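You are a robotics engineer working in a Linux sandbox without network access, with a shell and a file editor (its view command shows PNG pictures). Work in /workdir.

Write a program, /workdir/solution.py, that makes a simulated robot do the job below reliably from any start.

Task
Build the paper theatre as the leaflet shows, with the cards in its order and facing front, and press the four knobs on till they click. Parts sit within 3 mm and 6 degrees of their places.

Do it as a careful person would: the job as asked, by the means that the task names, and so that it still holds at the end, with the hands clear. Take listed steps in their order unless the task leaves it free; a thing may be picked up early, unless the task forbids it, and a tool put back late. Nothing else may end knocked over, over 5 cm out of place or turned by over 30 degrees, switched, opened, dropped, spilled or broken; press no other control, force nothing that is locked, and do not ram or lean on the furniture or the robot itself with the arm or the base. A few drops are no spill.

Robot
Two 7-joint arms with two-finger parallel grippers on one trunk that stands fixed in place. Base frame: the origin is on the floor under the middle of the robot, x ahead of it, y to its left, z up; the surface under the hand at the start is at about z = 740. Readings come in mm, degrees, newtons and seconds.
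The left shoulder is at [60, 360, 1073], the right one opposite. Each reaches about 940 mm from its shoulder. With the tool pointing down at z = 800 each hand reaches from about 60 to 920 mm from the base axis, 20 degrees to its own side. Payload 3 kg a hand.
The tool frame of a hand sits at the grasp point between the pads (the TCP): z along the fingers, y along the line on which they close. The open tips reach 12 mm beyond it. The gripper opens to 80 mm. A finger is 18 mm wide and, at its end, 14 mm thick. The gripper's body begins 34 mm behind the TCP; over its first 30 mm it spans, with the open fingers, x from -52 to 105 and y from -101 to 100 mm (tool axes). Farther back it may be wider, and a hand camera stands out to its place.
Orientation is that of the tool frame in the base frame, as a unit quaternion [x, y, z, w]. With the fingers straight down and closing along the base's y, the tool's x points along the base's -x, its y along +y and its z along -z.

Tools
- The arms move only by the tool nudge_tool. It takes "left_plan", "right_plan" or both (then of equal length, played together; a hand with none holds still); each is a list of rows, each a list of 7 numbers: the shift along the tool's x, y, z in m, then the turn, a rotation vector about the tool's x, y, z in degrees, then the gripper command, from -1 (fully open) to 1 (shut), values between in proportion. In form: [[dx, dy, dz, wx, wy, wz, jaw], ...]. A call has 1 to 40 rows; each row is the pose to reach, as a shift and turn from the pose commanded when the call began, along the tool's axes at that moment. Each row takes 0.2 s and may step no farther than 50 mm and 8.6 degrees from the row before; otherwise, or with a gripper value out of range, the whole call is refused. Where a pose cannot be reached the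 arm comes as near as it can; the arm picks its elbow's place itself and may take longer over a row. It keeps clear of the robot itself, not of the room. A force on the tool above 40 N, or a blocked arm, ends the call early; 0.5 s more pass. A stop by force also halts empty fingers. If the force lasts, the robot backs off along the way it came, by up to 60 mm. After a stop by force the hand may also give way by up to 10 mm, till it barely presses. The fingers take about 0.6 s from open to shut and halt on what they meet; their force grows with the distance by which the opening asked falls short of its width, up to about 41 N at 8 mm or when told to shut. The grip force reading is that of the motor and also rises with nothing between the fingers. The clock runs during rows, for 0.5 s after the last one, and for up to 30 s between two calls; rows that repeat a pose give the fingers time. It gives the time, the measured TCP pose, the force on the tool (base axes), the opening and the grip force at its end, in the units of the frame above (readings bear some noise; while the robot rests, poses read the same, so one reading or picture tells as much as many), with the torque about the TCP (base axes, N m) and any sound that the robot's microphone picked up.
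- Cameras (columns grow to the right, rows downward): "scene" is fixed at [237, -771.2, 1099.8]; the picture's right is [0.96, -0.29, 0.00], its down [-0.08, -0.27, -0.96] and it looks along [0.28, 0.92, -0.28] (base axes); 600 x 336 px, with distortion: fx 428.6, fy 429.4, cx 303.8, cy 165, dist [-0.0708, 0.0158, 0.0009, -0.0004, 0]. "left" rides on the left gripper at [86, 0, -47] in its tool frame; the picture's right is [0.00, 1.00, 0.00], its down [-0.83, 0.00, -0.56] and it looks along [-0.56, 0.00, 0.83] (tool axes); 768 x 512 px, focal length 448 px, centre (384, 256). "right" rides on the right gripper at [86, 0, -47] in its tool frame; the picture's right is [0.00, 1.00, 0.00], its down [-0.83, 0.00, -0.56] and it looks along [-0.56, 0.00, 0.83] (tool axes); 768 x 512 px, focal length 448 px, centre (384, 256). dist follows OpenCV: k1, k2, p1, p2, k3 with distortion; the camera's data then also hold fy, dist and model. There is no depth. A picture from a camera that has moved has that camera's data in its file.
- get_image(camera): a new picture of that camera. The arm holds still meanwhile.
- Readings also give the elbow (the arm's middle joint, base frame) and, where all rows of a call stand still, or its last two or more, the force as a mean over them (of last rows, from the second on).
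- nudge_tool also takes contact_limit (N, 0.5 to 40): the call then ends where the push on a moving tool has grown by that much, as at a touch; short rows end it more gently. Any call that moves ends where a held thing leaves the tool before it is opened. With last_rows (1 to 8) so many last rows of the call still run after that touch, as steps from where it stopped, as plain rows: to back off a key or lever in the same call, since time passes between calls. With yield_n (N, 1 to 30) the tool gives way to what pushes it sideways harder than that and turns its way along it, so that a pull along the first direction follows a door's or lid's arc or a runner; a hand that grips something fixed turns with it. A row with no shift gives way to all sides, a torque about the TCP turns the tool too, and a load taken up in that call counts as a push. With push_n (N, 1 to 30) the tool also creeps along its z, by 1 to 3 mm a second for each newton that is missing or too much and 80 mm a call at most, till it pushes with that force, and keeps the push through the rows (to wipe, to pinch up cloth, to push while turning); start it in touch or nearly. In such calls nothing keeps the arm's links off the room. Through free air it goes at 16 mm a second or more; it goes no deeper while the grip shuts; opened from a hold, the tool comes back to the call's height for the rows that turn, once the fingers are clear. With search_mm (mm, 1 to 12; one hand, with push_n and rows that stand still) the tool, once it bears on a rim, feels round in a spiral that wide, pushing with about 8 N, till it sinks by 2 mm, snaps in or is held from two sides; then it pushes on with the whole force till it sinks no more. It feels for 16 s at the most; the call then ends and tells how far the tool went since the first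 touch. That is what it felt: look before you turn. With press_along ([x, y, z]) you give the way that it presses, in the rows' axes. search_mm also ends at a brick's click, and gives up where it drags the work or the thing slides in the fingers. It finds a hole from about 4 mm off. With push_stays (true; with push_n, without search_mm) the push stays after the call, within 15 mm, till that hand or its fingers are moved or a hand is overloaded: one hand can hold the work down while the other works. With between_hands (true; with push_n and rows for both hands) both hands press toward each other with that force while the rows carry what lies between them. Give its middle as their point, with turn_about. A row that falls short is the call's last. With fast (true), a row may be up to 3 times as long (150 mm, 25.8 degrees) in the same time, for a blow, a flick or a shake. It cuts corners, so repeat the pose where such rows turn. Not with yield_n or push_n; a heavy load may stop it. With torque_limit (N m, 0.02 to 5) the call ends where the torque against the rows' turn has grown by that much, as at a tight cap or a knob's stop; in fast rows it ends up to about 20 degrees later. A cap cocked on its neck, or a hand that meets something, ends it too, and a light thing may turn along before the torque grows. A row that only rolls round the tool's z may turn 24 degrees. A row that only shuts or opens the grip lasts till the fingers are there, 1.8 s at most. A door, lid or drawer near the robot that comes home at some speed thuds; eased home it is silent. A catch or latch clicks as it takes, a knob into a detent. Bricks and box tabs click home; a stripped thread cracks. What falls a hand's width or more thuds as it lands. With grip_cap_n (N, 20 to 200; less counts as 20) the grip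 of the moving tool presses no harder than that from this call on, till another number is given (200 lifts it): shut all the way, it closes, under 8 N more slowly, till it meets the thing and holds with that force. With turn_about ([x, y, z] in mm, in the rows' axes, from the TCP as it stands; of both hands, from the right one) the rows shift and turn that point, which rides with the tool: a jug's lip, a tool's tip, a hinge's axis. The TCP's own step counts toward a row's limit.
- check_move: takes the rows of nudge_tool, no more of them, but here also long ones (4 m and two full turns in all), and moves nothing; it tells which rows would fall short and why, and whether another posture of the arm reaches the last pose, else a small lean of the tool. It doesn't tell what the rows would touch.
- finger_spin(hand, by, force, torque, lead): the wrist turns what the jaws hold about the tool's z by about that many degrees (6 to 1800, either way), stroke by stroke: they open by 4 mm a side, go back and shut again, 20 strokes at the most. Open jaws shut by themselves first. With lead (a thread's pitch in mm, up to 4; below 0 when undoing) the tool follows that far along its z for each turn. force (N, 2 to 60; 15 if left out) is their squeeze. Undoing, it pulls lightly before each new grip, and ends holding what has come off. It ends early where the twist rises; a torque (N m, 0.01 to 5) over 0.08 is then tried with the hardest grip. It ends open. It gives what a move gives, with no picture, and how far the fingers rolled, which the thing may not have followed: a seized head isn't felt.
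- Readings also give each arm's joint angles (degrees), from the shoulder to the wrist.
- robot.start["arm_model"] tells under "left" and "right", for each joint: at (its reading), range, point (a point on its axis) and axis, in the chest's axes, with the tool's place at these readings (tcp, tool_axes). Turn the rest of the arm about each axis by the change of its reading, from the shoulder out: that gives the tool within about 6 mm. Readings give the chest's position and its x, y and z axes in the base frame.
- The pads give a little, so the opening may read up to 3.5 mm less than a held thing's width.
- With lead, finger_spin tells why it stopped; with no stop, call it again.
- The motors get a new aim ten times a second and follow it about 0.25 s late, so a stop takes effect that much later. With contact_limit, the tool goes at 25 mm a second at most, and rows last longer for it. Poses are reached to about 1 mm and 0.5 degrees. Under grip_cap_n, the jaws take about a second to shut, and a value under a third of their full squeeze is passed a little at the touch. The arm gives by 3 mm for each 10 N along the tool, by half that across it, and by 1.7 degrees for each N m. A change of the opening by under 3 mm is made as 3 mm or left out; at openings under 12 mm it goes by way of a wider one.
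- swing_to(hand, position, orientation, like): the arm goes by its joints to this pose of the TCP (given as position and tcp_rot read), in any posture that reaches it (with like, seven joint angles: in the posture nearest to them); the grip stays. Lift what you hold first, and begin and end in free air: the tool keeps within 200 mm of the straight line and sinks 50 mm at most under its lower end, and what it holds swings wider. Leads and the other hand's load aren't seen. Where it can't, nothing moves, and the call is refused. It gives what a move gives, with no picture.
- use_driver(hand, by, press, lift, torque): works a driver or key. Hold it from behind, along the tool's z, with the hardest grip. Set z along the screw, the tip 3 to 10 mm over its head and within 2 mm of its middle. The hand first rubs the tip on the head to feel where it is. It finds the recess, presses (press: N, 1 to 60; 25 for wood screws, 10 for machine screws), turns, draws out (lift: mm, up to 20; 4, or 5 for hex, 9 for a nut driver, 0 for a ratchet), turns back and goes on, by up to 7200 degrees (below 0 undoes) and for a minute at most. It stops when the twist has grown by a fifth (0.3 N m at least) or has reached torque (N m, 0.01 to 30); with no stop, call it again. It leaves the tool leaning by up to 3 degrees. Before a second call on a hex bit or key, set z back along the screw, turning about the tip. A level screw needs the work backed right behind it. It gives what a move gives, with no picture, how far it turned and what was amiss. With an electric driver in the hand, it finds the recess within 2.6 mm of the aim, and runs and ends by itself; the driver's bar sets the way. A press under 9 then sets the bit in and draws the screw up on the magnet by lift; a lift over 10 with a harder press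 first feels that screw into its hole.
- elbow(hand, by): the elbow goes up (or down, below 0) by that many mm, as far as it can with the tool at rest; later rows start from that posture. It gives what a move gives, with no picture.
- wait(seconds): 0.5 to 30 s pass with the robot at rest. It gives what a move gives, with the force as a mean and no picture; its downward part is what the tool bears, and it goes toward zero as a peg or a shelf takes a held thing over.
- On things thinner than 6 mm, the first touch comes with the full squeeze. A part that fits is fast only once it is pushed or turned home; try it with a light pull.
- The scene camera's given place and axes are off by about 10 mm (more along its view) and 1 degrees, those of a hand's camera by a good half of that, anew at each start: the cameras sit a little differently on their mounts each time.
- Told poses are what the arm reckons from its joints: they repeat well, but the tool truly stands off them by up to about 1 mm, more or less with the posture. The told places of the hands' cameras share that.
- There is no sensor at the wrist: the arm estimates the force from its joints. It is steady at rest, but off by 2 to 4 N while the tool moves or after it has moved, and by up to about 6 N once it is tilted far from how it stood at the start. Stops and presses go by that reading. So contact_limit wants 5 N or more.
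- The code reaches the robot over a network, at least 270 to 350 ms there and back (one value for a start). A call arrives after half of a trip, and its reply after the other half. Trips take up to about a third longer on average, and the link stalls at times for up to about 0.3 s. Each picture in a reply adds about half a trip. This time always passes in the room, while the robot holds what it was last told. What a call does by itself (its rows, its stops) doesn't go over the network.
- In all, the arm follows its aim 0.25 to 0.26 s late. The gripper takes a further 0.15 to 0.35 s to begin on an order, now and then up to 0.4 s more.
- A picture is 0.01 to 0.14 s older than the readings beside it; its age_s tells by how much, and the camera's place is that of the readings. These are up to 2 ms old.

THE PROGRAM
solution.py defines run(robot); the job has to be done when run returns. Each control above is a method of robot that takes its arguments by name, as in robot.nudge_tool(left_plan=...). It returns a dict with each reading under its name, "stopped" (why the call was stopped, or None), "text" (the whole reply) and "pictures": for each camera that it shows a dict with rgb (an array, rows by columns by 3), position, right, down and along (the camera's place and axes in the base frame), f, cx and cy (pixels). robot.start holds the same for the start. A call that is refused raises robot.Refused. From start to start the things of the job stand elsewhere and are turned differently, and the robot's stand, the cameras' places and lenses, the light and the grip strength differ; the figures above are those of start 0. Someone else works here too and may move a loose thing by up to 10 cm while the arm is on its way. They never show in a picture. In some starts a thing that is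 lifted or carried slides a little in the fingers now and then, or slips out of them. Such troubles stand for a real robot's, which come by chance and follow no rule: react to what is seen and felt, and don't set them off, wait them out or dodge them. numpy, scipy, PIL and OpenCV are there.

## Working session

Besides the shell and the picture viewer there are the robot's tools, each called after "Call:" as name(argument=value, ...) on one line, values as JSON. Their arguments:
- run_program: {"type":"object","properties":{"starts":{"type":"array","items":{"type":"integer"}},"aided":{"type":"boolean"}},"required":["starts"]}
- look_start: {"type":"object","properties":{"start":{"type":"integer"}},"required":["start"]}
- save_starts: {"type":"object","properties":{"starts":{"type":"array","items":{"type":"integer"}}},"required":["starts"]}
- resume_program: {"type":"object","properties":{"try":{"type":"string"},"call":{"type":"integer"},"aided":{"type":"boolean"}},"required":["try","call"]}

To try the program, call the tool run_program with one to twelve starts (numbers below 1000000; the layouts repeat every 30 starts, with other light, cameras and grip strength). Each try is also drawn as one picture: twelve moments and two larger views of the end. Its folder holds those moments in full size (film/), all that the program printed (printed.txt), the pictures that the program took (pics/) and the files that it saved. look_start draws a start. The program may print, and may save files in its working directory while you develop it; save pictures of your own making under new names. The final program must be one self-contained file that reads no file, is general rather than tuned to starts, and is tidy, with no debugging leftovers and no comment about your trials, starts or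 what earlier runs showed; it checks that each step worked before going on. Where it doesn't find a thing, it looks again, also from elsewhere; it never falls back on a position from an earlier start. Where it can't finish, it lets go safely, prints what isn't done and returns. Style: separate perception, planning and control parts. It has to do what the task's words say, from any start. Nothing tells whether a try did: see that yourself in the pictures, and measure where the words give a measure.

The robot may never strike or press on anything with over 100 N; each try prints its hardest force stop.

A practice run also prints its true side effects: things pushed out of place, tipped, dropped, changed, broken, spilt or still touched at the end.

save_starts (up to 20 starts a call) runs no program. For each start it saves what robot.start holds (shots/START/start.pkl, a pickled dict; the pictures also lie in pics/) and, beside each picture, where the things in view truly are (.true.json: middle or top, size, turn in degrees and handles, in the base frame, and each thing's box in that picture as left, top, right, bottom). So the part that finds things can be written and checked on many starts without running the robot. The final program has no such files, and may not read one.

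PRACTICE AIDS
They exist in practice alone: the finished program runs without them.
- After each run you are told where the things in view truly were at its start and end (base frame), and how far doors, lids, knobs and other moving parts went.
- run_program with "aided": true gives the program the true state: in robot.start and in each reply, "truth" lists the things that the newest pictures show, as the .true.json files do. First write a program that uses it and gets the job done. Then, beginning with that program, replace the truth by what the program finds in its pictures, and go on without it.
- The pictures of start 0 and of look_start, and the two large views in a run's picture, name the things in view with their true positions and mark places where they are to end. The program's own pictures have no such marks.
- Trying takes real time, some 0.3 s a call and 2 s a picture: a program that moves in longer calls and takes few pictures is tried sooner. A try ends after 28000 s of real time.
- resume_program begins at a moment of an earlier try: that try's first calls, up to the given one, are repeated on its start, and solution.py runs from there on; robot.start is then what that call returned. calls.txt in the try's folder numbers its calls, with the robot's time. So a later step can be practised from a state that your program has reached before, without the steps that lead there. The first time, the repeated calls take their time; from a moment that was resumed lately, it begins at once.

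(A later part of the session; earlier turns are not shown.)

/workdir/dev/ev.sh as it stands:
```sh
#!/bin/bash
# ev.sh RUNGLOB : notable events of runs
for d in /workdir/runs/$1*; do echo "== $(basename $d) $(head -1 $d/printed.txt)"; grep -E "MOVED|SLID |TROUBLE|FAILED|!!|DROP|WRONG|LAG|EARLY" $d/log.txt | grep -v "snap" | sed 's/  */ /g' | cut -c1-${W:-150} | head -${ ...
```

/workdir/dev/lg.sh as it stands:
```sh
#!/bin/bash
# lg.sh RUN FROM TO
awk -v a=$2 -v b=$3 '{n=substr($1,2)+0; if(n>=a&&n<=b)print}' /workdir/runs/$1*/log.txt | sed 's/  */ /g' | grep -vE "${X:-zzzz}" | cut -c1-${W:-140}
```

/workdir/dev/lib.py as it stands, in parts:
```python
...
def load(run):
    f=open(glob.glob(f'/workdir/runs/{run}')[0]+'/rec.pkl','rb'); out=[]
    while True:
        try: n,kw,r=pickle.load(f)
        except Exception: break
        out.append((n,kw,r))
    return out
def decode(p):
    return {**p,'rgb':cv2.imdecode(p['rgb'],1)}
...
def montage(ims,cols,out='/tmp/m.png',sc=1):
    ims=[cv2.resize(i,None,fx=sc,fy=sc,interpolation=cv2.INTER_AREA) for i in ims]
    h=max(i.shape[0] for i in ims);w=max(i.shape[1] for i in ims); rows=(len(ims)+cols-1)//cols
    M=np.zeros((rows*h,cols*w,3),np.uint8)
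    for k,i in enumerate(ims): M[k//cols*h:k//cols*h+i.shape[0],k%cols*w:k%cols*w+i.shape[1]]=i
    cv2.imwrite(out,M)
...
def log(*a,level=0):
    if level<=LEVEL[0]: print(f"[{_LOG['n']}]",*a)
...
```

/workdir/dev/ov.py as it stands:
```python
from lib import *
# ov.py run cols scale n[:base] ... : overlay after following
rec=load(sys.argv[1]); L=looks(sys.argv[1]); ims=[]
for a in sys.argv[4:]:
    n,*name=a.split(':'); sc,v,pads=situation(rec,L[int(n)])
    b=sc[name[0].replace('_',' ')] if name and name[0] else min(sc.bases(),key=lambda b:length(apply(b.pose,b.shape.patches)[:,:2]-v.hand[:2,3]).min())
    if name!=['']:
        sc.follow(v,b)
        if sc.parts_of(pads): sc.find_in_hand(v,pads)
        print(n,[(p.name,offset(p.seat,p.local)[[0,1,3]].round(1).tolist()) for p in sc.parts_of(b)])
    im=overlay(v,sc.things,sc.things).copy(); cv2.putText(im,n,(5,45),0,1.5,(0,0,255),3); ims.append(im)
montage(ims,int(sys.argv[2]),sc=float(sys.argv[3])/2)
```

Call:
run_program(starts=[135,136,138,139,140,141,142,143,144,145,146,147], aided=true)

```text
start 135: the program ran to its end; ended at 697 s after 325 calls; force stops 0; side effects: none; picture: runs/018_start135/film.png
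truly, at the start (base frame, mm): theatre stage middle [671.0, -8.0, 809.0], turned 107.0 degrees; side wall middle [794.0, -222.0, 801.0], turned -77.0 degrees; side wall middle [809.0, -290.0, 801.0], turned 103.0 degrees; sky card middle [836.0, 200.0, 795.0], turned -97.0 degrees; cloud card middle [631.0, 225.0, 795.0], turned -97.0 degrees; mountain card middle [755.0, 210.0, 795.0], turned -97.0 degrees; hill card middle [589.0, 230.0, 795.0], turned -97.0 degrees; lake card middle [714.0, 215.0, 795.0], turned -97.0 degrees; meadow card middle [795.0, 205.0, 795.0], turned -97.0 degrees; curtain card middle [673.0, 220.0, 795.0], turned -97.0 degrees; theatre roof middle [617.0, -261.0, 760.0], turned -93.0 degrees; tree figure middle [502.0, -95.0, 771.0], turned -104.0 degrees; house figure middle [528.0, 12.0, 767.0], turned -104.0 degrees; boat figure middle [515.0, -42.0, 769.0], turned -104.0 degrees; roof knob middle [493.0, -188.0, 759.0], turned -92.0 degrees; roof knob middle [491.0, -233.0, 759.0], turned -92.0 degrees
truly, at the end (base frame, mm): theatre stage middle [672.0, -9.0, 809.0], turned 106.0 degrees; side wall middle [637.0, 52.0, 804.0], turned -74.0 degrees; side wall middle [676.0, -78.0, 804.0], turned 106.0 degrees; sky card middle [614.0, -27.0, 808.0], turned 106.0 degrees; cloud card middle [628.0, -22.0, 808.0], turned 106.0 degrees; hill card middle [657.0, -13.0, 808.0], turned 106.0 degrees; lake card middle [671.0, -8.0, 808.0], turned 106.0 degrees; meadow card middle [685.0, -5.0, 808.0], turned 106.0 degrees; curtain card middle [700.0, -1.0, 808.0], turned 107.0 degrees; theatre roof middle [656.0, -13.0, 880.0], turned -74.0 degrees; tree figure middle [746.0, -41.0, 775.0], turned -73.0 degrees; house figure middle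 [731.0, 9.0, 771.0], turned -73.0 degrees; boat figure middle [717.0, 59.0, 773.0], turned -73.0 degrees; roof knob middle [594.0, 50.0, 877.0], turned -73.0 degrees; roof knob middle [675.0, 73.0, 877.0], turned -74.0 degrees; roof knob middle [719.0, -76.0, 877.0], turned -104.0 degrees
The theatre is built.
real 1072 cpu 61

start 136: the program ran to its end; ended at 728 s after 337 calls; force stops 0; side effects: none; picture: runs/018_start136/film.png
truly, at the start (base frame, mm): theatre stage middle [619.0, 16.0, 809.0], turned -98.0 degrees; side wall middle [656.0, -179.0, 801.0], turned -84.0 degrees; side wall middle [664.0, -249.0, 801.0], turned 96.0 degrees; sky card middle [664.0, 226.0, 795.0], turned -93.0 degrees; cloud card middle [458.0, 237.0, 795.0], turned -93.0 degrees; mountain card middle [582.0, 230.0, 795.0], turned -93.0 degrees; hill card middle [416.0, 240.0, 795.0], turned -93.0 degrees; lake card middle [542.0, 233.0, 795.0], turned -93.0 degrees; meadow card middle [622.0, 228.0, 795.0], turned -93.0 degrees; curtain card middle [500.0, 235.0, 795.0], turned -93.0 degrees; theatre roof middle [513.0, -202.0, 760.0], turned -91.0 degrees; tree figure middle [412.0, -38.0, 771.0], turned -79.0 degrees; house figure middle [390.0, 70.0, 767.0], turned -79.0 degrees; boat figure middle [401.0, 16.0, 769.0], turned -79.0 degrees; roof knob middle [399.0, -120.0, 759.0], turned -84.0 degrees; roof knob middle [404.0, -165.0, 759.0], turned -84.0 degrees
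truly, at the end (base frame, mm): theatre stage middle [630.0, -1.0, 809.0], turned -99.0 degrees; side wall middle [656.0, 63.0, 804.0], turned -99.0 degrees; side wall middle [636.0, -71.0, 804.0], turned 81.0 degrees; sky card middle [691.0, -11.0, 808.0], turned -99.0 degrees; cloud card middle [676.0, -9.0, 808.0], turned -99.0 degrees; mountain card middle [661.0, -7.0, 808.0], turned -99.0 degrees; hill card middle [646.0, -3.0, 808.0], turned -99.0 degrees; lake card middle [631.0, -2.0, 808.0], turned -99.0 degrees; meadow card middle [616.0, 0.0, 808.0], turned -99.0 degrees; curtain card middle [601.0, 2.0, 808.0], turned -99.0 degrees; theatre roof middle [646.0, -4.0, 880.0], turned -99.0 degrees; tree figure middle [577.0, 60.0, 775.0], turned -98.0 degrees; house figure middle [569.0, 8.0, 771.0], turned -99.0 degrees; boat figure middle [561.0, -43.0, 773.0], turned -99.0 degrees; roof knob middle [616.0, 79.0, 877.0], turned -99.0 degrees; roof knob middle [593.0, -74.0, 877.0], turned -99.0 degrees
Setback: the knob slipped out of the fingers.
Not done: knob
real 1106 cpu 61

start 138: the program ran to its end; ended at 712 s after 337 calls; force stops 0; side effects: none; picture: runs/018_start138/film.png
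truly, at the start (base frame, mm): theatre stage middle [694.0, 36.0, 809.0], turned -148.0 degrees; side wall middle [729.0, -181.0, 801.0], turned -64.0 degrees; side wall middle [759.0, -244.0, 801.0], turned 116.0 degrees; sky card middle [728.0, 279.0, 795.0], turned -84.0 degrees; cloud card middle [523.0, 259.0, 795.0], turned -84.0 degrees; mountain card middle [646.0, 271.0, 795.0], turned -84.0 degrees; hill card middle [481.0, 255.0, 795.0], turned -84.0 degrees; lake card middle [606.0, 267.0, 795.0], turned -84.0 degrees; meadow card middle [686.0, 275.0, 795.0], turned -84.0 degrees; curtain card middle [564.0, 263.0, 795.0], turned -84.0 degrees; theatre roof middle [561.0, -196.0, 760.0], turned 81.0 degrees; tree figure middle [522.0, 27.0, 771.0], turned -56.0 degrees; house figure middle [461.0, 119.0, 767.0], turned -56.0 degrees; boat figure middle [492.0, 73.0, 769.0], turned -56.0 degrees; roof knob middle [438.0, -86.0, 759.0], turned -89.0 degrees; roof knob middle [439.0, -131.0, 759.0], turned -89.0 degrees
truly, at the end (base frame, mm): theatre stage middle [672.0, 7.0, 809.0], turned -158.0 degrees; side wall middle [614.0, -33.0, 804.0], turned 22.0 degrees; side wall middle [741.0, 17.0, 804.0], turned -158.0 degrees; sky card middle [694.0, -50.0, 808.0], turned -158.0 degrees; cloud card middle [688.0, -36.0, 808.0], turned -159.0 degrees; mountain card middle [683.0, -22.0, 808.0], turned -159.0 degrees; hill card middle [677.0, -9.0, 808.0], turned -158.0 degrees; lake card middle [672.0, 5.0, 808.0], turned -158.0 degrees; meadow card middle [666.0, 19.0, 808.0], turned -158.0 degrees; curtain card middle [661.0, 33.0, 808.0], turned -158.0 degrees; theatre roof middle [677.0, -9.0, 880.0], turned 21.0 degrees; tree figure middle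 [697.0, 83.0, 775.0], turned 22.0 degrees; house figure middle [649.0, 65.0, 771.0], turned -158.0 degrees; boat figure middle [601.0, 45.0, 773.0], turned -159.0 degrees; roof knob middle [735.0, 59.0, 877.0], turned -68.0 degrees; roof knob middle [590.0, 2.0, 877.0], turned -68.0 degrees
The theatre is built.
real 1061 cpu 55

start 139: the program ran to its end; ended at 532 s after 257 calls; force stops 0; side effects: none; picture: runs/018_start139/film.png
truly, at the start (base frame, mm): theatre stage middle [736.0, -54.0, 809.0], turned -110.0 degrees; side wall middle [765.0, -265.0, 801.0], turned -58.0 degrees; side wall middle [803.0, -324.0, 801.0], turned 122.0 degrees; sky card middle [749.0, 153.0, 795.0], turned -91.0 degrees; cloud card middle [542.0, 157.0, 795.0], turned -91.0 degrees; mountain card middle [666.0, 155.0, 795.0], turned -91.0 degrees; hill card middle [500.0, 158.0, 795.0], turned -91.0 degrees; lake card middle [626.0, 156.0, 795.0], turned -91.0 degrees; meadow card middle [707.0, 154.0, 795.0], turned -91.0 degrees; curtain card middle [584.0, 157.0, 795.0], turned -91.0 degrees; theatre roof middle [614.0, -318.0, 760.0], turned -91.0 degrees; tree figure middle [514.0, -95.0, 771.0], turned -112.0 degrees; house figure middle [556.0, 7.0, 767.0], turned -112.0 degrees; boat figure middle [535.0, -44.0, 769.0], turned -112.0 degrees; roof knob middle [478.0, -229.0, 759.0], turned -90.0 degrees; roof knob middle [478.0, -274.0, 759.0], turned -90.0 degrees
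truly, at the end (base frame, mm): theatre stage middle [678.0, -98.0, 809.0], turned -89.0 degrees; side wall middle [692.0, -30.0, 804.0], turned -89.0 degrees; side wall middle [695.0, -166.0, 804.0], turned 92.0 degrees; sky card middle [738.0, -96.0, 808.0], turned -88.0 degrees; cloud card middle [724.0, -97.0, 808.0], turned -88.0 degrees; mountain card middle [708.0, -97.0, 808.0], turned -88.0 degrees; hill card middle [694.0, -98.0, 808.0], turned -88.0 degrees; lake card middle [679.0, -98.0, 808.0], turned -88.0 degrees; meadow card middle [663.0, -98.0, 808.0], turned -88.0 degrees; curtain card middle [649.0, -99.0, 808.0], turned -88.0 degrees; theatre roof middle [617.0, -318.0, 760.0], turned -90.0 degrees; tree figure middle [615.0, -48.0, 775.0], turned -88.0 degrees; house figure middle [616.0, -100.0, 771.0], turned -88.0 degrees; boat figure middle [617.0, -152.0, 773.0], turned -89.0 degrees; roof knob middle [478.0, -229.0, 759.0], turned -90.0 degrees; roof knob middle [478.0, -274.0, 759.0], turned -90.0 degrees
Setback: the roof slipped out of the fingers.
Not done: roof, knob, knob, knob, knob
real 803 cpu 47

start 140: the program ran to its end; ended at 752 s after 350 calls; force stops 0; side effects: none; picture: runs/018_start140/film.png
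truly, at the start (base frame, mm): theatre stage middle [702.0, -102.0, 809.0], turned 155.0 degrees; side wall middle [763.0, -345.0, 801.0], turned -65.0 degrees; side wall middle [792.0, -408.0, 801.0], turned 115.0 degrees; sky card middle [796.0, 137.0, 795.0], turned -84.0 degrees; cloud card middle [591.0, 117.0, 795.0], turned -84.0 degrees; mountain card middle [714.0, 129.0, 795.0], turned -84.0 degrees; hill card middle [548.0, 112.0, 795.0], turned -84.0 degrees; lake card middle [674.0, 125.0, 795.0], turned -84.0 degrees; meadow card middle [754.0, 133.0, 795.0], turned -84.0 degrees; curtain card middle [632.0, 121.0, 795.0], turned -84.0 degrees; theatre roof middle [598.0, -385.0, 760.0], turned -89.0 degrees; tree figure middle [525.0, -180.0, 771.0], turned -93.0 degrees; house figure middle [530.0, -70.0, 767.0], turned -93.0 degrees; boat figure middle [528.0, -125.0, 769.0], turned -93.0 degrees; roof knob middle [485.0, -276.0, 759.0], turned -83.0 degrees; roof knob middle [490.0, -321.0, 759.0], turned -83.0 degrees
truly, at the end (base frame, mm): theatre stage middle [720.0, -123.0, 809.0], turned 166.0 degrees; side wall middle [650.0, -121.0, 804.0], turned -14.0 degrees; side wall middle [781.0, -155.0, 804.0], turned 165.0 degrees; sky card middle [705.0, -182.0, 808.0], turned 166.0 degrees; cloud card middle [709.0, -167.0, 808.0], turned 166.0 degrees; mountain card middle [712.0, -153.0, 808.0], turned 166.0 degrees; hill card middle [716.0, -138.0, 808.0], turned 166.0 degrees; lake card middle [719.0, -123.0, 808.0], turned 166.0 degrees; meadow card middle [722.0, -109.0, 808.0], turned 165.0 degrees; curtain card middle [728.0, -94.0, 808.0], turned 165.0 degrees; theatre roof middle [716.0, -138.0, 880.0], turned 165.0 degrees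; tree figure middle [786.0, -75.0, 775.0], turned 166.0 degrees; house figure middle [735.0, -63.0, 771.0], turned 166.0 degrees; boat figure middle [685.0, -49.0, 773.0], turned 166.0 degrees; roof knob middle [781.0, -198.0, 877.0], turned -134.0 degrees; roof knob middle [801.0, -117.0, 877.0], turned -15.0 degrees
The theatre is built.
real 1160 cpu 70

start 141: the program ran to its end; ended at 258 s after 130 calls; force stops 0; side effects: none; picture: runs/018_start141/film.png
truly, at the start (base frame, mm): theatre stage middle [523.0, -60.0, 809.0], turned 104.0 degrees; side wall middle [622.0, -301.0, 801.0], turned -98.0 degrees; side wall middle [613.0, -370.0, 801.0], turned 82.0 degrees; sky card middle [607.0, 178.0, 795.0], turned -83.0 degrees; cloud card middle [402.0, 151.0, 795.0], turned -83.0 degrees; mountain card middle [525.0, 167.0, 795.0], turned -83.0 degrees; hill card middle [360.0, 146.0, 795.0], turned -83.0 degrees; lake card middle [485.0, 162.0, 795.0], turned -83.0 degrees; meadow card middle [565.0, 172.0, 795.0], turned -83.0 degrees; curtain card middle [444.0, 156.0, 795.0], turned -83.0 degrees; theatre roof middle [458.0, -305.0, 760.0], turned -90.0 degrees; tree figure middle [364.0, -138.0, 771.0], turned -98.0 degrees; house figure middle [380.0, -29.0, 767.0], turned -98.0 degrees; boat figure middle [372.0, -84.0, 769.0], turned -98.0 degrees; roof knob middle [357.0, -214.0, 759.0], turned -88.0 degrees; roof knob middle [359.0, -259.0, 759.0], turned -88.0 degrees
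truly, at the end (base frame, mm): theatre stage middle [523.0, -59.0, 809.0], turned 104.0 degrees; side wall middle [606.0, -356.0, 761.0], turned 55.0 degrees; side wall middle [525.0, -129.0, 804.0], turned 104.0 degrees; cloud card middle [402.0, 151.0, 795.0], turned -83.0 degrees; mountain card middle [525.0, 167.0, 795.0], turned -83.0 degrees; hill card middle [360.0, 146.0, 795.0], turned -83.0 degrees; lake card middle [485.0, 162.0, 795.0], turned -83.0 degrees; meadow card middle [565.0, 172.0, 795.0], turned -83.0 degrees; curtain card middle [444.0, 156.0, 795.0], turned -83.0 degrees; theatre roof middle [458.0, -305.0, 760.0], turned -90.0 degrees; tree figure middle [596.0, -94.0, 775.0], turned -76.0 degrees; house figure middle [583.0, -44.0, 771.0], turned -76.0 degrees; boat figure middle [570.0, 7.0, 773.0], turned -76.0 degrees; roof knob middle [357.0, -214.0, 759.0], turned -88.0 degrees; roof knob middle [359.0, -259.0, 759.0], turned -88.0 degrees; roof knob middle [361.0, -304.0, 759.0], turned -88.0 degrees
Setback: the wall slipped out of the fingers.
Not done: wall, sky, cloud, mountain, hill, lake, meadow, curtain, roof, knob, knob, knob, knob
real 389 cpu 26

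start 142: the program ran to its end; ended at 697 s after 337 calls; force stops 0; side effects: none; picture: runs/018_start142/film.png
truly, at the start (base frame, mm): theatre stage middle [635.0, -18.0, 809.0], turned -12.0 degrees; side wall middle [656.0, -207.0, 801.0], turned -86.0 degrees; side wall middle [661.0, -277.0, 801.0], turned 94.0 degrees; sky card middle [663.0, 219.0, 795.0], turned -97.0 degrees; cloud card middle [458.0, 243.0, 795.0], turned -97.0 degrees; mountain card middle [581.0, 229.0, 795.0], turned -97.0 degrees; hill card middle [415.0, 248.0, 795.0], turned -97.0 degrees; lake card middle [541.0, 233.0, 795.0], turned -97.0 degrees; meadow card middle [621.0, 224.0, 795.0], turned -97.0 degrees; curtain card middle [499.0, 238.0, 795.0], turned -97.0 degrees; theatre roof middle [511.0, -258.0, 760.0], turned -89.0 degrees; tree figure middle [462.0, -92.0, 771.0], turned -91.0 degrees; house figure middle [464.0, 18.0, 767.0], turned -91.0 degrees; boat figure middle [463.0, -37.0, 769.0], turned -91.0 degrees; roof knob middle [379.0, -100.0, 759.0], turned -88.0 degrees; roof knob middle [381.0, -145.0, 759.0], turned -88.0 degrees
truly, at the end (base frame, mm): theatre stage middle [642.0, 13.0, 809.0], turned -2.0 degrees; side wall middle [575.0, 32.0, 804.0], turned -2.0 degrees; side wall middle [711.0, 26.0, 804.0], turned 178.0 degrees; sky card middle [645.0, 74.0, 808.0], turned -2.0 degrees; cloud card middle [644.0, 59.0, 808.0], turned -2.0 degrees; mountain card middle [643.0, 44.0, 808.0], turned -2.0 degrees; hill card middle [643.0, 29.0, 808.0], turned -2.0 degrees; lake card middle [643.0, 14.0, 808.0], turned -2.0 degrees; meadow card middle [641.0, -1.0, 808.0], turned -2.0 degrees; curtain card middle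 [641.0, -16.0, 808.0], turned -2.0 degrees; theatre roof middle [643.0, 29.0, 880.0], turned 178.0 degrees; tree figure middle [588.0, -47.0, 775.0], turned -2.0 degrees; house figure middle [639.0, -49.0, 771.0], turned -3.0 degrees; boat figure middle [691.0, -51.0, 773.0], turned 177.0 degrees; roof knob middle [567.0, 74.0, 877.0], turned -92.0 degrees; roof knob middle [563.0, -10.0, 877.0], turned -93.0 degrees
The theatre is built.
real 1089 cpu 56

start 143: the program ran to its end; ended at 794 s after 359 calls; force stops 0; side effects: none; picture: runs/018_start143/film.png
truly, at the start (base frame, mm): theatre stage middle [713.0, 99.0, 809.0], turned 93.0 degrees; side wall middle [765.0, -95.0, 801.0], turned -93.0 degrees; side wall middle [761.0, -165.0, 801.0], turned 87.0 degrees; sky card middle [692.0, 341.0, 795.0], turned -85.0 degrees; cloud card middle [486.0, 322.0, 795.0], turned -85.0 degrees; mountain card middle [610.0, 333.0, 795.0], turned -85.0 degrees; hill card middle [444.0, 318.0, 795.0], turned -85.0 degrees; lake card middle [570.0, 329.0, 795.0], turned -85.0 degrees; meadow card middle [650.0, 337.0, 795.0], turned -85.0 degrees; curtain card middle [528.0, 325.0, 795.0], turned -85.0 degrees; theatre roof middle [600.0, -159.0, 760.0], turned -78.0 degrees; tree figure middle [499.0, 73.0, 771.0], turned -100.0 degrees; house figure middle [518.0, 181.0, 767.0], turned -100.0 degrees; boat figure middle [509.0, 127.0, 769.0], turned -100.0 degrees; roof knob middle [463.0, 0.0, 759.0], turned -91.0 degrees; roof knob middle [462.0, -45.0, 759.0], turned -91.0 degrees
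truly, at the end (base frame, mm): theatre stage middle [715.0, 99.0, 809.0], turned 92.0 degrees; side wall middle [696.0, 166.0, 804.0], turned -88.0 degrees; side wall middle [702.0, 30.0, 804.0], turned 92.0 degrees; sky card middle [654.0, 97.0, 808.0], turned 92.0 degrees; cloud card middle [669.0, 98.0, 808.0], turned 92.0 degrees; mountain card middle [684.0, 97.0, 808.0], turned 92.0 degrees; hill card middle [699.0, 98.0, 808.0], turned 92.0 degrees; lake card middle [714.0, 98.0, 808.0], turned 92.0 degrees; meadow card middle [729.0, 99.0, 808.0], turned 92.0 degrees; curtain card middle [744.0, 100.0, 808.0], turned 92.0 degrees; theatre roof middle [699.0, 98.0, 880.0], turned -88.0 degrees; roof knob middle [660.0, 19.0, 877.0], turned -88.0 degrees; roof knob middle [737.0, 178.0, 877.0], turned -57.0 degrees; roof knob middle [654.0, 174.0, 877.0], turned -57.0 degrees; roof knob middle [744.0, 22.0, 877.0], turned -58.0 degrees; yellow brush pen middle [528.0, -549.0, 759.0], turned -90.0 degrees
The theatre is built.
real 1195 cpu 91

start 144: the program ran to its end; ended at 606 s after 301 calls; force stops 0; side effects: none; picture: runs/018_start144/film.png
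truly, at the start (base frame, mm): theatre stage middle [642.0, -99.0, 809.0], turned -104.0 degrees; side wall middle [754.0, -315.0, 801.0], turned -91.0 degrees; side wall middle [753.0, -385.0, 801.0], turned 89.0 degrees; sky card middle [718.0, 134.0, 795.0], turned -88.0 degrees; cloud card middle [512.0, 127.0, 795.0], turned -88.0 degrees; mountain card middle [636.0, 131.0, 795.0], turned -88.0 degrees; hill card middle [469.0, 125.0, 795.0], turned -88.0 degrees; lake card middle [595.0, 130.0, 795.0], turned -88.0 degrees; meadow card middle [676.0, 133.0, 795.0], turned -88.0 degrees; curtain card middle [554.0, 128.0, 795.0], turned -88.0 degrees; theatre roof middle [569.0, -320.0, 760.0], turned -89.0 degrees; tree figure middle [479.0, -119.0, 771.0], turned -76.0 degrees; house figure middle [453.0, -12.0, 767.0], turned -76.0 degrees; boat figure middle [466.0, -65.0, 769.0], turned -76.0 degrees; roof knob middle [454.0, -312.0, 759.0], turned -90.0 degrees; roof knob middle [454.0, -357.0, 759.0], turned -90.0 degrees
truly, at the end (base frame, mm): theatre stage middle [642.0, -98.0, 809.0], turned -104.0 degrees; side wall middle [674.0, -36.0, 804.0], turned -104.0 degrees; side wall middle [641.0, -168.0, 804.0], turned 76.0 degrees; sky card middle [701.0, -112.0, 808.0], turned -104.0 degrees; cloud card middle [686.0, -109.0, 808.0], turned -104.0 degrees; mountain card middle [672.0, -105.0, 808.0], turned -104.0 degrees; hill card middle [657.0, -102.0, 808.0], turned -104.0 degrees; lake card middle [643.0, -98.0, 808.0], turned -104.0 degrees; meadow card middle [628.0, -95.0, 808.0], turned -104.0 degrees; curtain card middle [614.0, -92.0, 808.0], turned -104.0 degrees; theatre roof middle [658.0, -102.0, 880.0], turned -104.0 degrees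; tree figure middle [594.0, -33.0, 775.0], turned -104.0 degrees; house figure middle [581.0, -83.0, 771.0], turned -104.0 degrees; boat figure middle [569.0, -134.0, 773.0], turned -104.0 degrees; roof knob middle [598.0, -168.0, 877.0], turned -104.0 degrees; roof knob middle [454.0, -357.0, 759.0], turned -90.0 degrees
Setback: the knob slipped out of the fingers.
Not done: knob, knob
real 947 cpu 54

start 145: the program ran to its end; ended at 1174 s after 587 calls; force stops 0; side effects: none; picture: runs/018_start145/film.png
truly, at the start (base frame, mm): theatre stage middle [692.0, -53.0, 809.0], turned -96.0 degrees; side wall middle [754.0, -240.0, 801.0], turned -83.0 degrees; side wall middle [763.0, -309.0, 801.0], turned 97.0 degrees; sky card middle [811.0, 170.0, 795.0], turned -94.0 degrees; cloud card middle [605.0, 184.0, 795.0], turned -94.0 degrees; mountain card middle [729.0, 176.0, 795.0], turned -94.0 degrees; hill card middle [563.0, 187.0, 795.0], turned -94.0 degrees; lake card middle [689.0, 178.0, 795.0], turned -94.0 degrees; meadow card middle [769.0, 173.0, 795.0], turned -94.0 degrees; curtain card middle [647.0, 181.0, 795.0], turned -94.0 degrees; theatre roof middle [600.0, -290.0, 760.0], turned -89.0 degrees; tree figure middle [488.0, -96.0, 771.0], turned -88.0 degrees; house figure middle [484.0, 14.0, 767.0], turned -88.0 degrees; boat figure middle [486.0, -41.0, 769.0], turned -88.0 degrees; roof knob middle [498.0, -215.0, 759.0], turned -95.0 degrees; roof knob middle [494.0, -260.0, 759.0], turned -95.0 degrees
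truly, at the end (base frame, mm): theatre stage middle [693.0, -54.0, 809.0], turned -96.0 degrees; side wall middle [716.0, 12.0, 804.0], turned -96.0 degrees; side wall middle [701.0, -123.0, 804.0], turned 84.0 degrees; sky card middle [754.0, -59.0, 808.0], turned -96.0 degrees; cloud card middle [739.0, -59.0, 808.0], turned -96.0 degrees; mountain card middle [724.0, -57.0, 808.0], turned -96.0 degrees; hill card middle [709.0, -55.0, 808.0], turned -96.0 degrees; lake card middle [694.0, -54.0, 808.0], turned -96.0 degrees; meadow card middle [679.0, -52.0, 808.0], turned -96.0 degrees; curtain card middle [664.0, -50.0, 808.0], turned -96.0 degrees; theatre roof middle [709.0, -55.0, 880.0], turned -96.0 degrees; tree figure middle [637.0, 5.0, 775.0], turned -96.0 degrees; house figure middle [631.0, -47.0, 771.0], turned -96.0 degrees; boat figure middle [626.0, -99.0, 773.0], turned -96.0 degrees; roof knob middle [675.0, 27.0, 877.0], turned -66.0 degrees; roof knob middle [495.0, -260.0, 759.0], turned -96.0 degrees
Not done: knob, knob, knob
real 1475 cpu 107

start 146: the program ran to its end; ended at 732 s after 351 calls; force stops 0; side effects: none; picture: runs/018_start146/film.png
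truly, at the start (base frame, mm): theatre stage middle [680.0, 39.0, 809.0], turned 29.0 degrees; side wall middle [733.0, -167.0, 801.0], turned -94.0 degrees; side wall middle [728.0, -237.0, 801.0], turned 86.0 degrees; sky card middle [721.0, 279.0, 795.0], turned -93.0 degrees; cloud card middle [515.0, 290.0, 795.0], turned -93.0 degrees; mountain card middle [638.0, 283.0, 795.0], turned -93.0 degrees; hill card middle [472.0, 292.0, 795.0], turned -93.0 degrees; lake card middle [598.0, 285.0, 795.0], turned -93.0 degrees; meadow card middle [679.0, 281.0, 795.0], turned -93.0 degrees; curtain card middle [557.0, 288.0, 795.0], turned -93.0 degrees; theatre roof middle [576.0, -241.0, 760.0], turned -82.0 degrees; tree figure middle [446.0, 21.0, 771.0], turned -88.0 degrees; house figure middle [442.0, 131.0, 767.0], turned -88.0 degrees; boat figure middle [444.0, 76.0, 769.0], turned -88.0 degrees; roof knob middle [453.0, -123.0, 759.0], turned -94.0 degrees; roof knob middle [449.0, -167.0, 759.0], turned -94.0 degrees
truly, at the end (base frame, mm): theatre stage middle [650.0, 11.0, 809.0], turned 22.0 degrees; side wall middle [581.0, 0.0, 804.0], turned 22.0 degrees; side wall middle [706.0, 51.0, 804.0], turned -158.0 degrees; mountain card middle [639.0, 40.0, 808.0], turned 22.0 degrees; hill card middle [644.0, 25.0, 808.0], turned 22.0 degrees; lake card middle [649.0, 11.0, 808.0], turned 22.0 degrees; meadow card middle [656.0, -2.0, 808.0], turned 22.0 degrees; curtain card middle [660.0, -16.0, 808.0], turned 22.0 degrees; theatre roof middle [644.0, 25.0, 880.0], turned -158.0 degrees; tree figure middle [625.0, -67.0, 775.0], turned -158.0 degrees; house figure middle [673.0, -47.0, 771.0], turned -158.0 degrees; boat figure middle [721.0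, -27.0, 773.0], turned -158.0 degrees; roof knob middle [732.0, 16.0, 877.0], turned -68.0 degrees; purple brush pen middle [527.0, -563.0, 759.0], turned -90.0 degrees; red brush pen middle [527.0, -526.0, 759.0], turned -90.0 degrees; yellow brush pen middle [527.0, -599.0, 759.0], turned -90.0 degrees
The theatre is built.
real 1189 cpu 52

start 147: the program ran to its end; ended at 742 s after 364 calls; force stops 0; side effects: none; picture: runs/018_start147/film.png
truly, at the start (base frame, mm): theatre stage middle [642.0, 68.0, 809.0], turned -145.0 degrees; side wall middle [741.0, -198.0, 801.0], turned -93.0 degrees; side wall middle [737.0, -268.0, 801.0], turned 87.0 degrees; sky card middle [695.0, 297.0, 795.0], turned -86.0 degrees; cloud card middle [489.0, 283.0, 795.0], turned -86.0 degrees; mountain card middle [612.0, 291.0, 795.0], turned -86.0 degrees; hill card middle [447.0, 280.0, 795.0], turned -86.0 degrees; lake card middle [572.0, 288.0, 795.0], turned -86.0 degrees; meadow card middle [653.0, 294.0, 795.0], turned -86.0 degrees; curtain card middle [531.0, 286.0, 795.0], turned -86.0 degrees; theatre roof middle [591.0, -191.0, 760.0], turned -88.0 degrees; tree figure middle [483.0, -9.0, 771.0], turned -79.0 degrees; house figure middle [462.0, 99.0, 767.0], turned -79.0 degrees; boat figure middle [472.0, 45.0, 769.0], turned -79.0 degrees; roof knob middle [454.0, -136.0, 759.0], turned -89.0 degrees; roof knob middle [455.0, -181.0, 759.0], turned -89.0 degrees
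truly, at the end (base frame, mm): theatre stage middle [664.0, 62.0, 809.0], turned -126.0 degrees; side wall middle [636.0, -2.0, 804.0], turned 54.0 degrees; side wall middle [717.0, 108.0, 804.0], turned -126.0 degrees; sky card middle [712.0, 26.0, 808.0], turned -127.0 degrees; cloud card middle [700.0, 35.0, 808.0], turned -126.0 degrees; mountain card middle [688.0, 44.0, 808.0], turned -126.0 degrees; hill card middle [677.0, 53.0, 808.0], turned -126.0 degrees; lake card middle [665.0, 62.0, 808.0], turned -126.0 degrees; meadow card middle [651.0, 70.0, 808.0], turned -127.0 degrees; curtain card middle [640.0, 79.0, 808.0], turned -126.0 degrees; theatre roof middle [676.0, 53.0, 880.0], turned -126.0 degrees; tree figure middle [644.0, 141.0, 775.0], turned -126.0 degrees; house figure middle [614.0, 99.0, 771.0], turned -127.0 degrees; boat figure middle [583.0, 57.0, 773.0], turned -127.0 degrees; roof knob middle [597.0, 15.0, 877.0], turned -66.0 degrees; roof knob middle [664.0, -35.0, 877.0], turned -66.0 degrees
The theatre is built.
real 1155 cpu 69
```

```bash
cd /workdir; W=90 N=7 dev/ev.sh 018; cd dev; cat > t35.py <<'E'
from lib import *
import re
for run in sys.argv[1:]:
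    L=open(glob.glob(f'/workdir/runs/{run}')[0]+'/log.txt').read()
    rec=load(run)
    for m in re.finditer(r'\[(\d+)\] TROUBLE the (\w+) slipped',L):
      n=int(m[1]); key={'wall':'side wall','roof':'theatre roof','knob':'roof knob'}.get(m[2],m[2]); print(run,key)
      prev=[]
      for i in range(n-4,min(n+5,len(rec))):
        nm,kw,r=rec[i]; T=[t for t in r.get('truth') or [] if key in t['name']]
        side='left' if 'left_plan' in kw or kw.get('camera')=='left' else 'right'
        cur=[(t['centre'],t['yaw'],t.get('tilt')) for t in T]
        if i>n-4 and [c for c in cur if c not in prev]: print(' ',i,len(kw.get(side+'_plan',[])),r.get('time_s'),r.get(side+'_position'),r.get(side+'_width'),[c for c in cur if c not in prev])
        prev=cur
E
python3 t35.py 016_start126 018_start136 018_start139 018_start141 018_start144
```

```text
== 018_start135 The theatre is built.
[120] LAG [ 3.01 1.42 -0.52 -0.11 -0.34 0.34]
[266] LAG [-0.94 0.19 -8.18 -0.13 -0.06 -0.07]
[284] LAG [-0.8 0.03 -9.3 -0.19 -0.34 -0.08]
[303] LAG [-0.66 -0.19 -9.07 0.46 -0.14 0.18]
[321] LAG [-0.32 -0.26 -6.98 0.06 0.16 -0.1 ]
== 018_start136 Setback: the knob slipped out of the fingers.
[150] LAG [ 0.4 4.02 1.62 0. 0.06 -0.14]
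[283] LAG [-0.8 -0.23 -9.3 0.24 0.06 -0.22]
[301] LAG [-0.04 -0.02 -8.6 0.09 -0.18 -0.01]
[321] LAG [ -0.66 -0.26 -10.34 0.41 0.07 -0.24]
[333] !! stopped in row 5 (left hand): the held thing left the tool; the commanded pose is
[333] TROUBLE the knob slipped out of the fingers
== 018_start138 The theatre is built.
[261] LAG [-2.27 -0.14 -2.36 0.11 0.46 -0.34]
[277] LAG [-0.58 0.11 -9.83 -0.29 -0.18 -0.35]
[295] LAG [-0.4 0.04 -9.31 0.08 -0.19 0. ]
[313] LAG [-0.55 0.08 -9.72 -0.28 -0.41 -0.28]
[317] LAG [-2.75 0.33 -1.68 -0.11 0.34 0.11]
[333] LAG [ -0.21 -0.62 -10.77 0.17 -0.04 0.08]
== 018_start139 Setback: the roof slipped out of the fingers.
[253] !! stopped in row 5 (right hand): the held thing left the tool; the commanded pose i
[253] TROUBLE the roof slipped out of the fingers
== 018_start140 The theatre is built.
[292] LAG [-0.68 0.32 -9.04 0.25 -0.43 -0.1 ]
[310] LAG [-0.17 -0.01 -9.49 0.21 -0.23 0.08]
[328] LAG [ -0.27 0.11 -10.4 -0.04 -0.46 -0.1 ]
[346] LAG [-0.71 0.24 -9.91 0.32 -0.15 -0.02]
== 018_start141 Setback: the wall slipped out of the fingers.
[56] MOVED figure stand False [-0.18 -0.57 -1.09 -0.06 -0.02 0.21]
[62] MOVED figure stand False [-0.07 -0.41 -0.92 -0.05 -0.02 0.13]
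[71] SLID boat [ 4.27 0.04 9.64 -0.06 0.38 -0. ]
[126] !! stopped in row 4 (right hand): the held thing left the tool; the commanded pose i
[126] TROUBLE the wall slipped out of the fingers
== 018_start142 The theatre is built.
[158] SLID cloud [0.19 0.18 4.88 0.01 0.27 0.02]
[279] LAG [-0.75 -0.04 -9.52 0.31 -0.12 -0.18]
[314] LAG [-0.23 -0.54 -9.54 0.04 -0.52 0.22]
[333] LAG [-0.68 0.11 -9.78 -0.08 -0.51 -0. ]
== 018_start143 The theatre is built.
[88] SLID tree [ 1.93 -0.11 -1.82 -0.12 0.21 -0.01]
[128] LAG [-0.68 -0.26 -2.99 -0.04 0.06 0.1 ]
[148] LAG [-1.2 -0.02 -3.17 -0.07 0.15 0.28]
[150] LAG [-1.23 -0.22 -2.95 -0.18 0.15 0.3 ]
[297] LAG [ -0.59 0.82 -10.41 -0.05 -0.16 0.05]
[317] LAG [-0.89 0.24 -9.88 -0.21 -0.44 -0.17]
[335] LAG [-1.18 -0.08 -9.18 -0.38 -0.26 0.01]
== 018_start144 Setback: the knob slipped out of the fingers.
[266] LAG [ 0. -0.52 -9.9 0.39 -0.48 0.02]
[286] LAG [-0.8 0.06 -9.19 -0.05 -0.08 0.18]
[297] !! stopped in row 17 (right hand): the held thing left the tool; the commanded pose 
[297] TROUBLE the knob slipped out of the fingers
== 018_start145 Not done: knob, knob, knob
[118] LAG [-1.25 0.33 -2.89 0.38 -0.37 -0.2 ]
[130] FAILED wall 
[133] SLID wall [-0.57 0.32 0.09 0.1 -1.87 0. ]
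[200] SLID mountain [ 1.85 0.99 -0.6 0.22 1.52 -0.01]
[203] SLID mountain [-1.69 0.36 3.29 0.08 -0.99 0.03]
[306] LAG [-0.41 0.13 -8.75 -0. -0.6 0.23]
[316] MOVED knob strip False [ 0.02 -0.15 0.65 -0.02 0. 0.21]
== 018_start146 The theatre is built.
[70] FAILED boat 
[108] SLID wall [-0.97 0.46 0.51 -0. 0.9 0.02]
[293] LAG [-0.54 0.3 -9.06 -0.42 -0.26 -0.37]
[311] LAG [-0.96 0.58 -7.45 0.08 -0.02 -0.17]
[329] LAG [-1.09 -0.28 -9.25 -0.29 -0.28 -0.16]
[347] LAG [-1.01 0.48 -9.04 -0.3 -0.1 -0.28]
== 018_start147 The theatre is built.
[218] LAG [ 2.34 1.13 -2.05 0.23 0.11 0.23]
[277] SLID roof [-0.12 -0.01 10.74 0.03 0.28 0.01]
[306] LAG [-1.2 -0.14 -8.5 0.1 -0.18 -0.21]
[324] LAG [-0.81 0.09 -9.32 -0.22 -0.4 -0.11]
[342] LAG [-1.17 0.39 -9.78 -0.14 -0.36 -0.03]
[360] LAG [-0.79 0.42 -8.16 -0.09 -0.43 0.1 ]
018_start136 roof knob
018_start139 theatre roof
  251 1 518.1 [613.2, -317.1, 765.3] 14.0 [([613.0, -318.0, 760.0], -91.0, 0)]
  252 5 520.0 [613.8, -317.8, 785.0] 14.0 [([613.0, -318.0, 780.0], -91.0, 0)]
  253 16 521.9 [613.7, -318.0, 905.5] 0.0 [([617.0, -318.0, 760.0], -90.0, 0)]
018_start141 side wall
  125 5 247.8 [621.4, -302.6, 864.9] 12.6 [([623.0, -301.0, 806.0], -98.0, 2)]
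  126 19 249.3 [621.7, -303.2, 948.9] 0.0 [([606.0, -356.0, 763.0], -26.0, 90)]
  127 0 None None None [([606.0, -356.0, 761.0], 55.0, 90)]
018_start144 roof knob
```

```bash
cd /workdir/dev; python3 - <<'E'
from lib import *
for run,n in (('016_start126',None),('018_start136',333),('018_start139',253),('018_start141',126),('018_start144',297)):
    rec=load(run)
    if n is None: n=[i for i,(a,b,r) in enumerate(rec) if r.get('stopped') and 'left the tool' in r['stopped']][0]
    for i in (n-2,n-1,n):
        nm,kw,r=rec[i]; side='left' if 'left_plan' in kw else 'right'
        print(run[-3:],i,len(kw.get(side+'_plan',[])),r.get('time_s'),r.get(side+'_position'),r.get(side+'_width'),r.get('heard'))
print(rec[n][2]['text'][:500]); print(rec[n][2].keys(), rec[n][2]['pictures'].keys())
ims=[]
for run,n in (('018_start136',333),('018_start141',126),('018_start144',297)):
    rec=load(run)
    for i in range(n+1,len(rec)):
        if rec[i][0]=='get_image': ims.append(cv2.rotate(decode(list(rec[i][2]['pictures'].values())[0])['rgb'][:,:,::-1],cv2.ROTATE_180))
montage(ims,2,sc=0.85)
E
```

```text
126 71 1 147.6 [548.7, 46.5, 771.6] 3.9 None
126 72 5 149.5 [548.6, 46.7, 791.1] 3.9 None
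126 73 12 152.7 [652.7, 64.6, 923.3] 0.0 thud
136 331 1 714.0 [413.2, -254.2, 765.2] 16.2 None
136 332 5 716.0 [413.7, -253.9, 785.3] 16.2 None
136 333 23 717.8 [413.1, -253.8, 898.4] 0.0 None
139 251 1 518.1 [613.2, -317.1, 765.3] 14.0 None
139 252 5 520.0 [613.8, -317.8, 785.0] 14.0 None
139 253 16 521.9 [613.7, -318.0, 905.5] 0.0 None
141 124 1 245.9 [621.3, -303.3, 845.0] 12.9 None
141 125 5 247.8 [621.4, -302.6, 864.9] 12.6 None
141 126 19 249.3 [621.7, -303.2, 948.9] 0.0 None
144 295 1 592.3 [452.7, -400.8, 765.2] 16.1 None
144 296 5 594.1 [452.6, -401.1, 785.1] 16.1 None
144 297 19 598.4 [640.2, -223.2, 934.2] 0.0 thud
time_s: 598.4
left_position: [382.2, 561.8, 1059.0]
left_tcp_rot: [0.0, 1.0, -0.003, -0.001]
left_contact_force: [-1.3, 2.8, 1.5]
left_ft_torque: [-0.26, -0.12, -0.14]
left_width: 17.8
left_grip_force: 0.0
left_joint angles: [-10.8, -30.6, -20.1, 149.0, -11.3, 60.9, -22.7]
left_elbow: [-38.0, 370.0, 1384.1]
right_position: [640.2, -223.2, 934.2]
right_tcp_rot: [-0.329, 0.944, 0.0, -0.002]
right_contact_force: [-1.2, 1.2, 0.4]
right_ft_torque: [-0.09, -0.26, -0.2]
right_width: 0.0
right_grip_forc
dict_keys(['stopped', 'text', 'time_s', 'left_position', 'left_tcp_rot', 'left_contact_force', 'left_ft_torque', 'left_width', 'left_grip_force', 'left_joint angles', 'left_elbow', 'right_position', 'right_tcp_rot', 'right_contact_force', 'right_ft_torque', 'right_width', 'right_grip_force', 'right_joint angles', 'right_elbow', "right joints allow a turn about the tool's z of", 'chest position', 'chest axes', 'heard', 'stopped in row 17 (right hand)', 'truth', 'pictures']) dict_keys([])
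```

View /tmp/m.png

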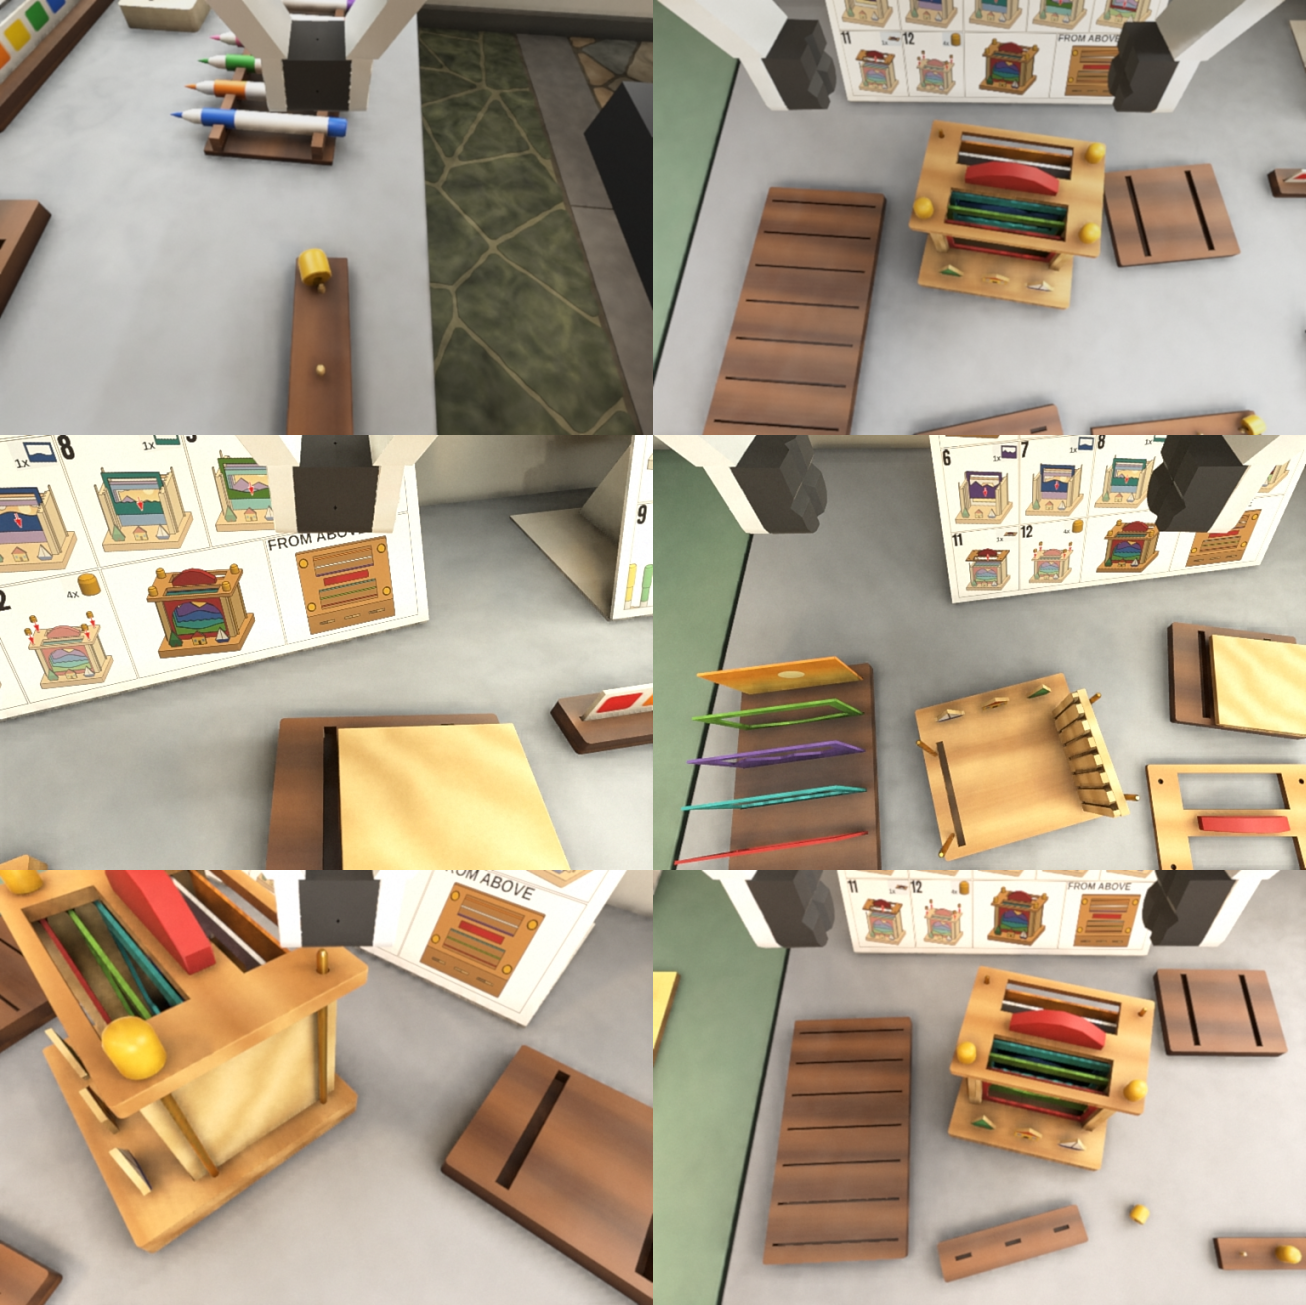

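```bash
cd /workdir
dev/lg.sh 018_start145 310 326; dev/lg.sh 018_start141 53 63 | grep -v focus; cd dev; python3 ov.py 018_start145 2 0.9 314 316; cp /tmp/m.png /tmp/a.png; python3 ov.py 018_start141 2 0.9 56 62; python3 -c "
import cv2,numpy as np
cv2.imwrite('/tmp/m.png',np.vstack([cv2.imread('/tmp/a.png'),cv2.imread('/tmp/m.png')]))"
```

```text
[312] follow knob strip 0.82 [ 2.23 0.38 -0.48 0.02 -0.01 -0.43]
[314] follow knob strip 0.56 [ 0.25 -0.2 -0.36 0.04 -0.05 0.55]
[316] follow knob strip 0.94 [ 0.02 -0.15 0.17 -0. -0.01 0.21]
[316] MOVED knob strip False [ 0.02 -0.15 0.65 -0.02 0. 0.21]
[316] PICK knob right 0.01 [ 0. 0. -15. -0. -0. -180.]
[318] follow knob strip 0.82 [-0.15 0.22 -0.45 0.02 -0.02 -0.17]
[320] follow knob strip 0.54 [ 0.32 -0.3 -0.41 0.04 -0.07 0.49]
[322] follow knob strip 0.9 [0.35 0.03 0.73 0.01 0.01 0.07]
[322] MOVED knob strip False [ 0.35 0.03 1.18 -0.01 0.03 0.07]
[322] PICK knob right 0.01 [ 0. 0. -15. -0. -0. -180.]
[324] follow knob strip 0.8 [-0.46 -0.1 -0.51 0.02 -0.02 -0.09]
[326] follow knob strip 0.56 [ 0.59 -0.2 -0.21 0.04 -0.04 0.55]
[54] follow figure stand 0.57 [-0.73 -0.31 -0.52 -0.16 0.04 0.9 ]
[56] follow figure stand 0.9 [-0.18 -0.57 -0.82 -0.01 -0.02 0.21]
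[56] MOVED figure stand False [-0.18 -0.57 -1.09 -0.06 -0.02 0.21]
[56] PICK boat right 1.12 [ 0. 0. -26. -25.05 0. -178.25]
[58] follow figure stand 0.95 [ 0.45 0.49 0.25 0.04 -0.01 -0.15]
[60] follow figure stand 0.56 [-0.98 -0.2 -0.64 -0.17 0.01 0.84]
[62] follow figure stand 0.9 [-0.07 -0.41 -0.67 -0.01 -0.02 0.13]
[62] MOVED figure stand False [-0.07 -0.41 -0.92 -0.05 -0.02 0.13]
[62] PICK boat right 1.12 [ 0. 0. -26. -25.05 0. -178.25]
314 [('knob', [0.1, 0.1, -0.2]), ('knob', [0.1, 0.1, -0.1]), ('knob', [0.2, 0.1, -0.1])]
316 [('knob', [0.1, 0.1, -0.2]), ('knob', [0.1, 0.1, -0.1]), ('knob', [0.2, 0.1, -0.1])]
56 [('house', [0.2, -0.0, 0.1])]
62 [('house', [0.2, -0.0, 0.1])]
```

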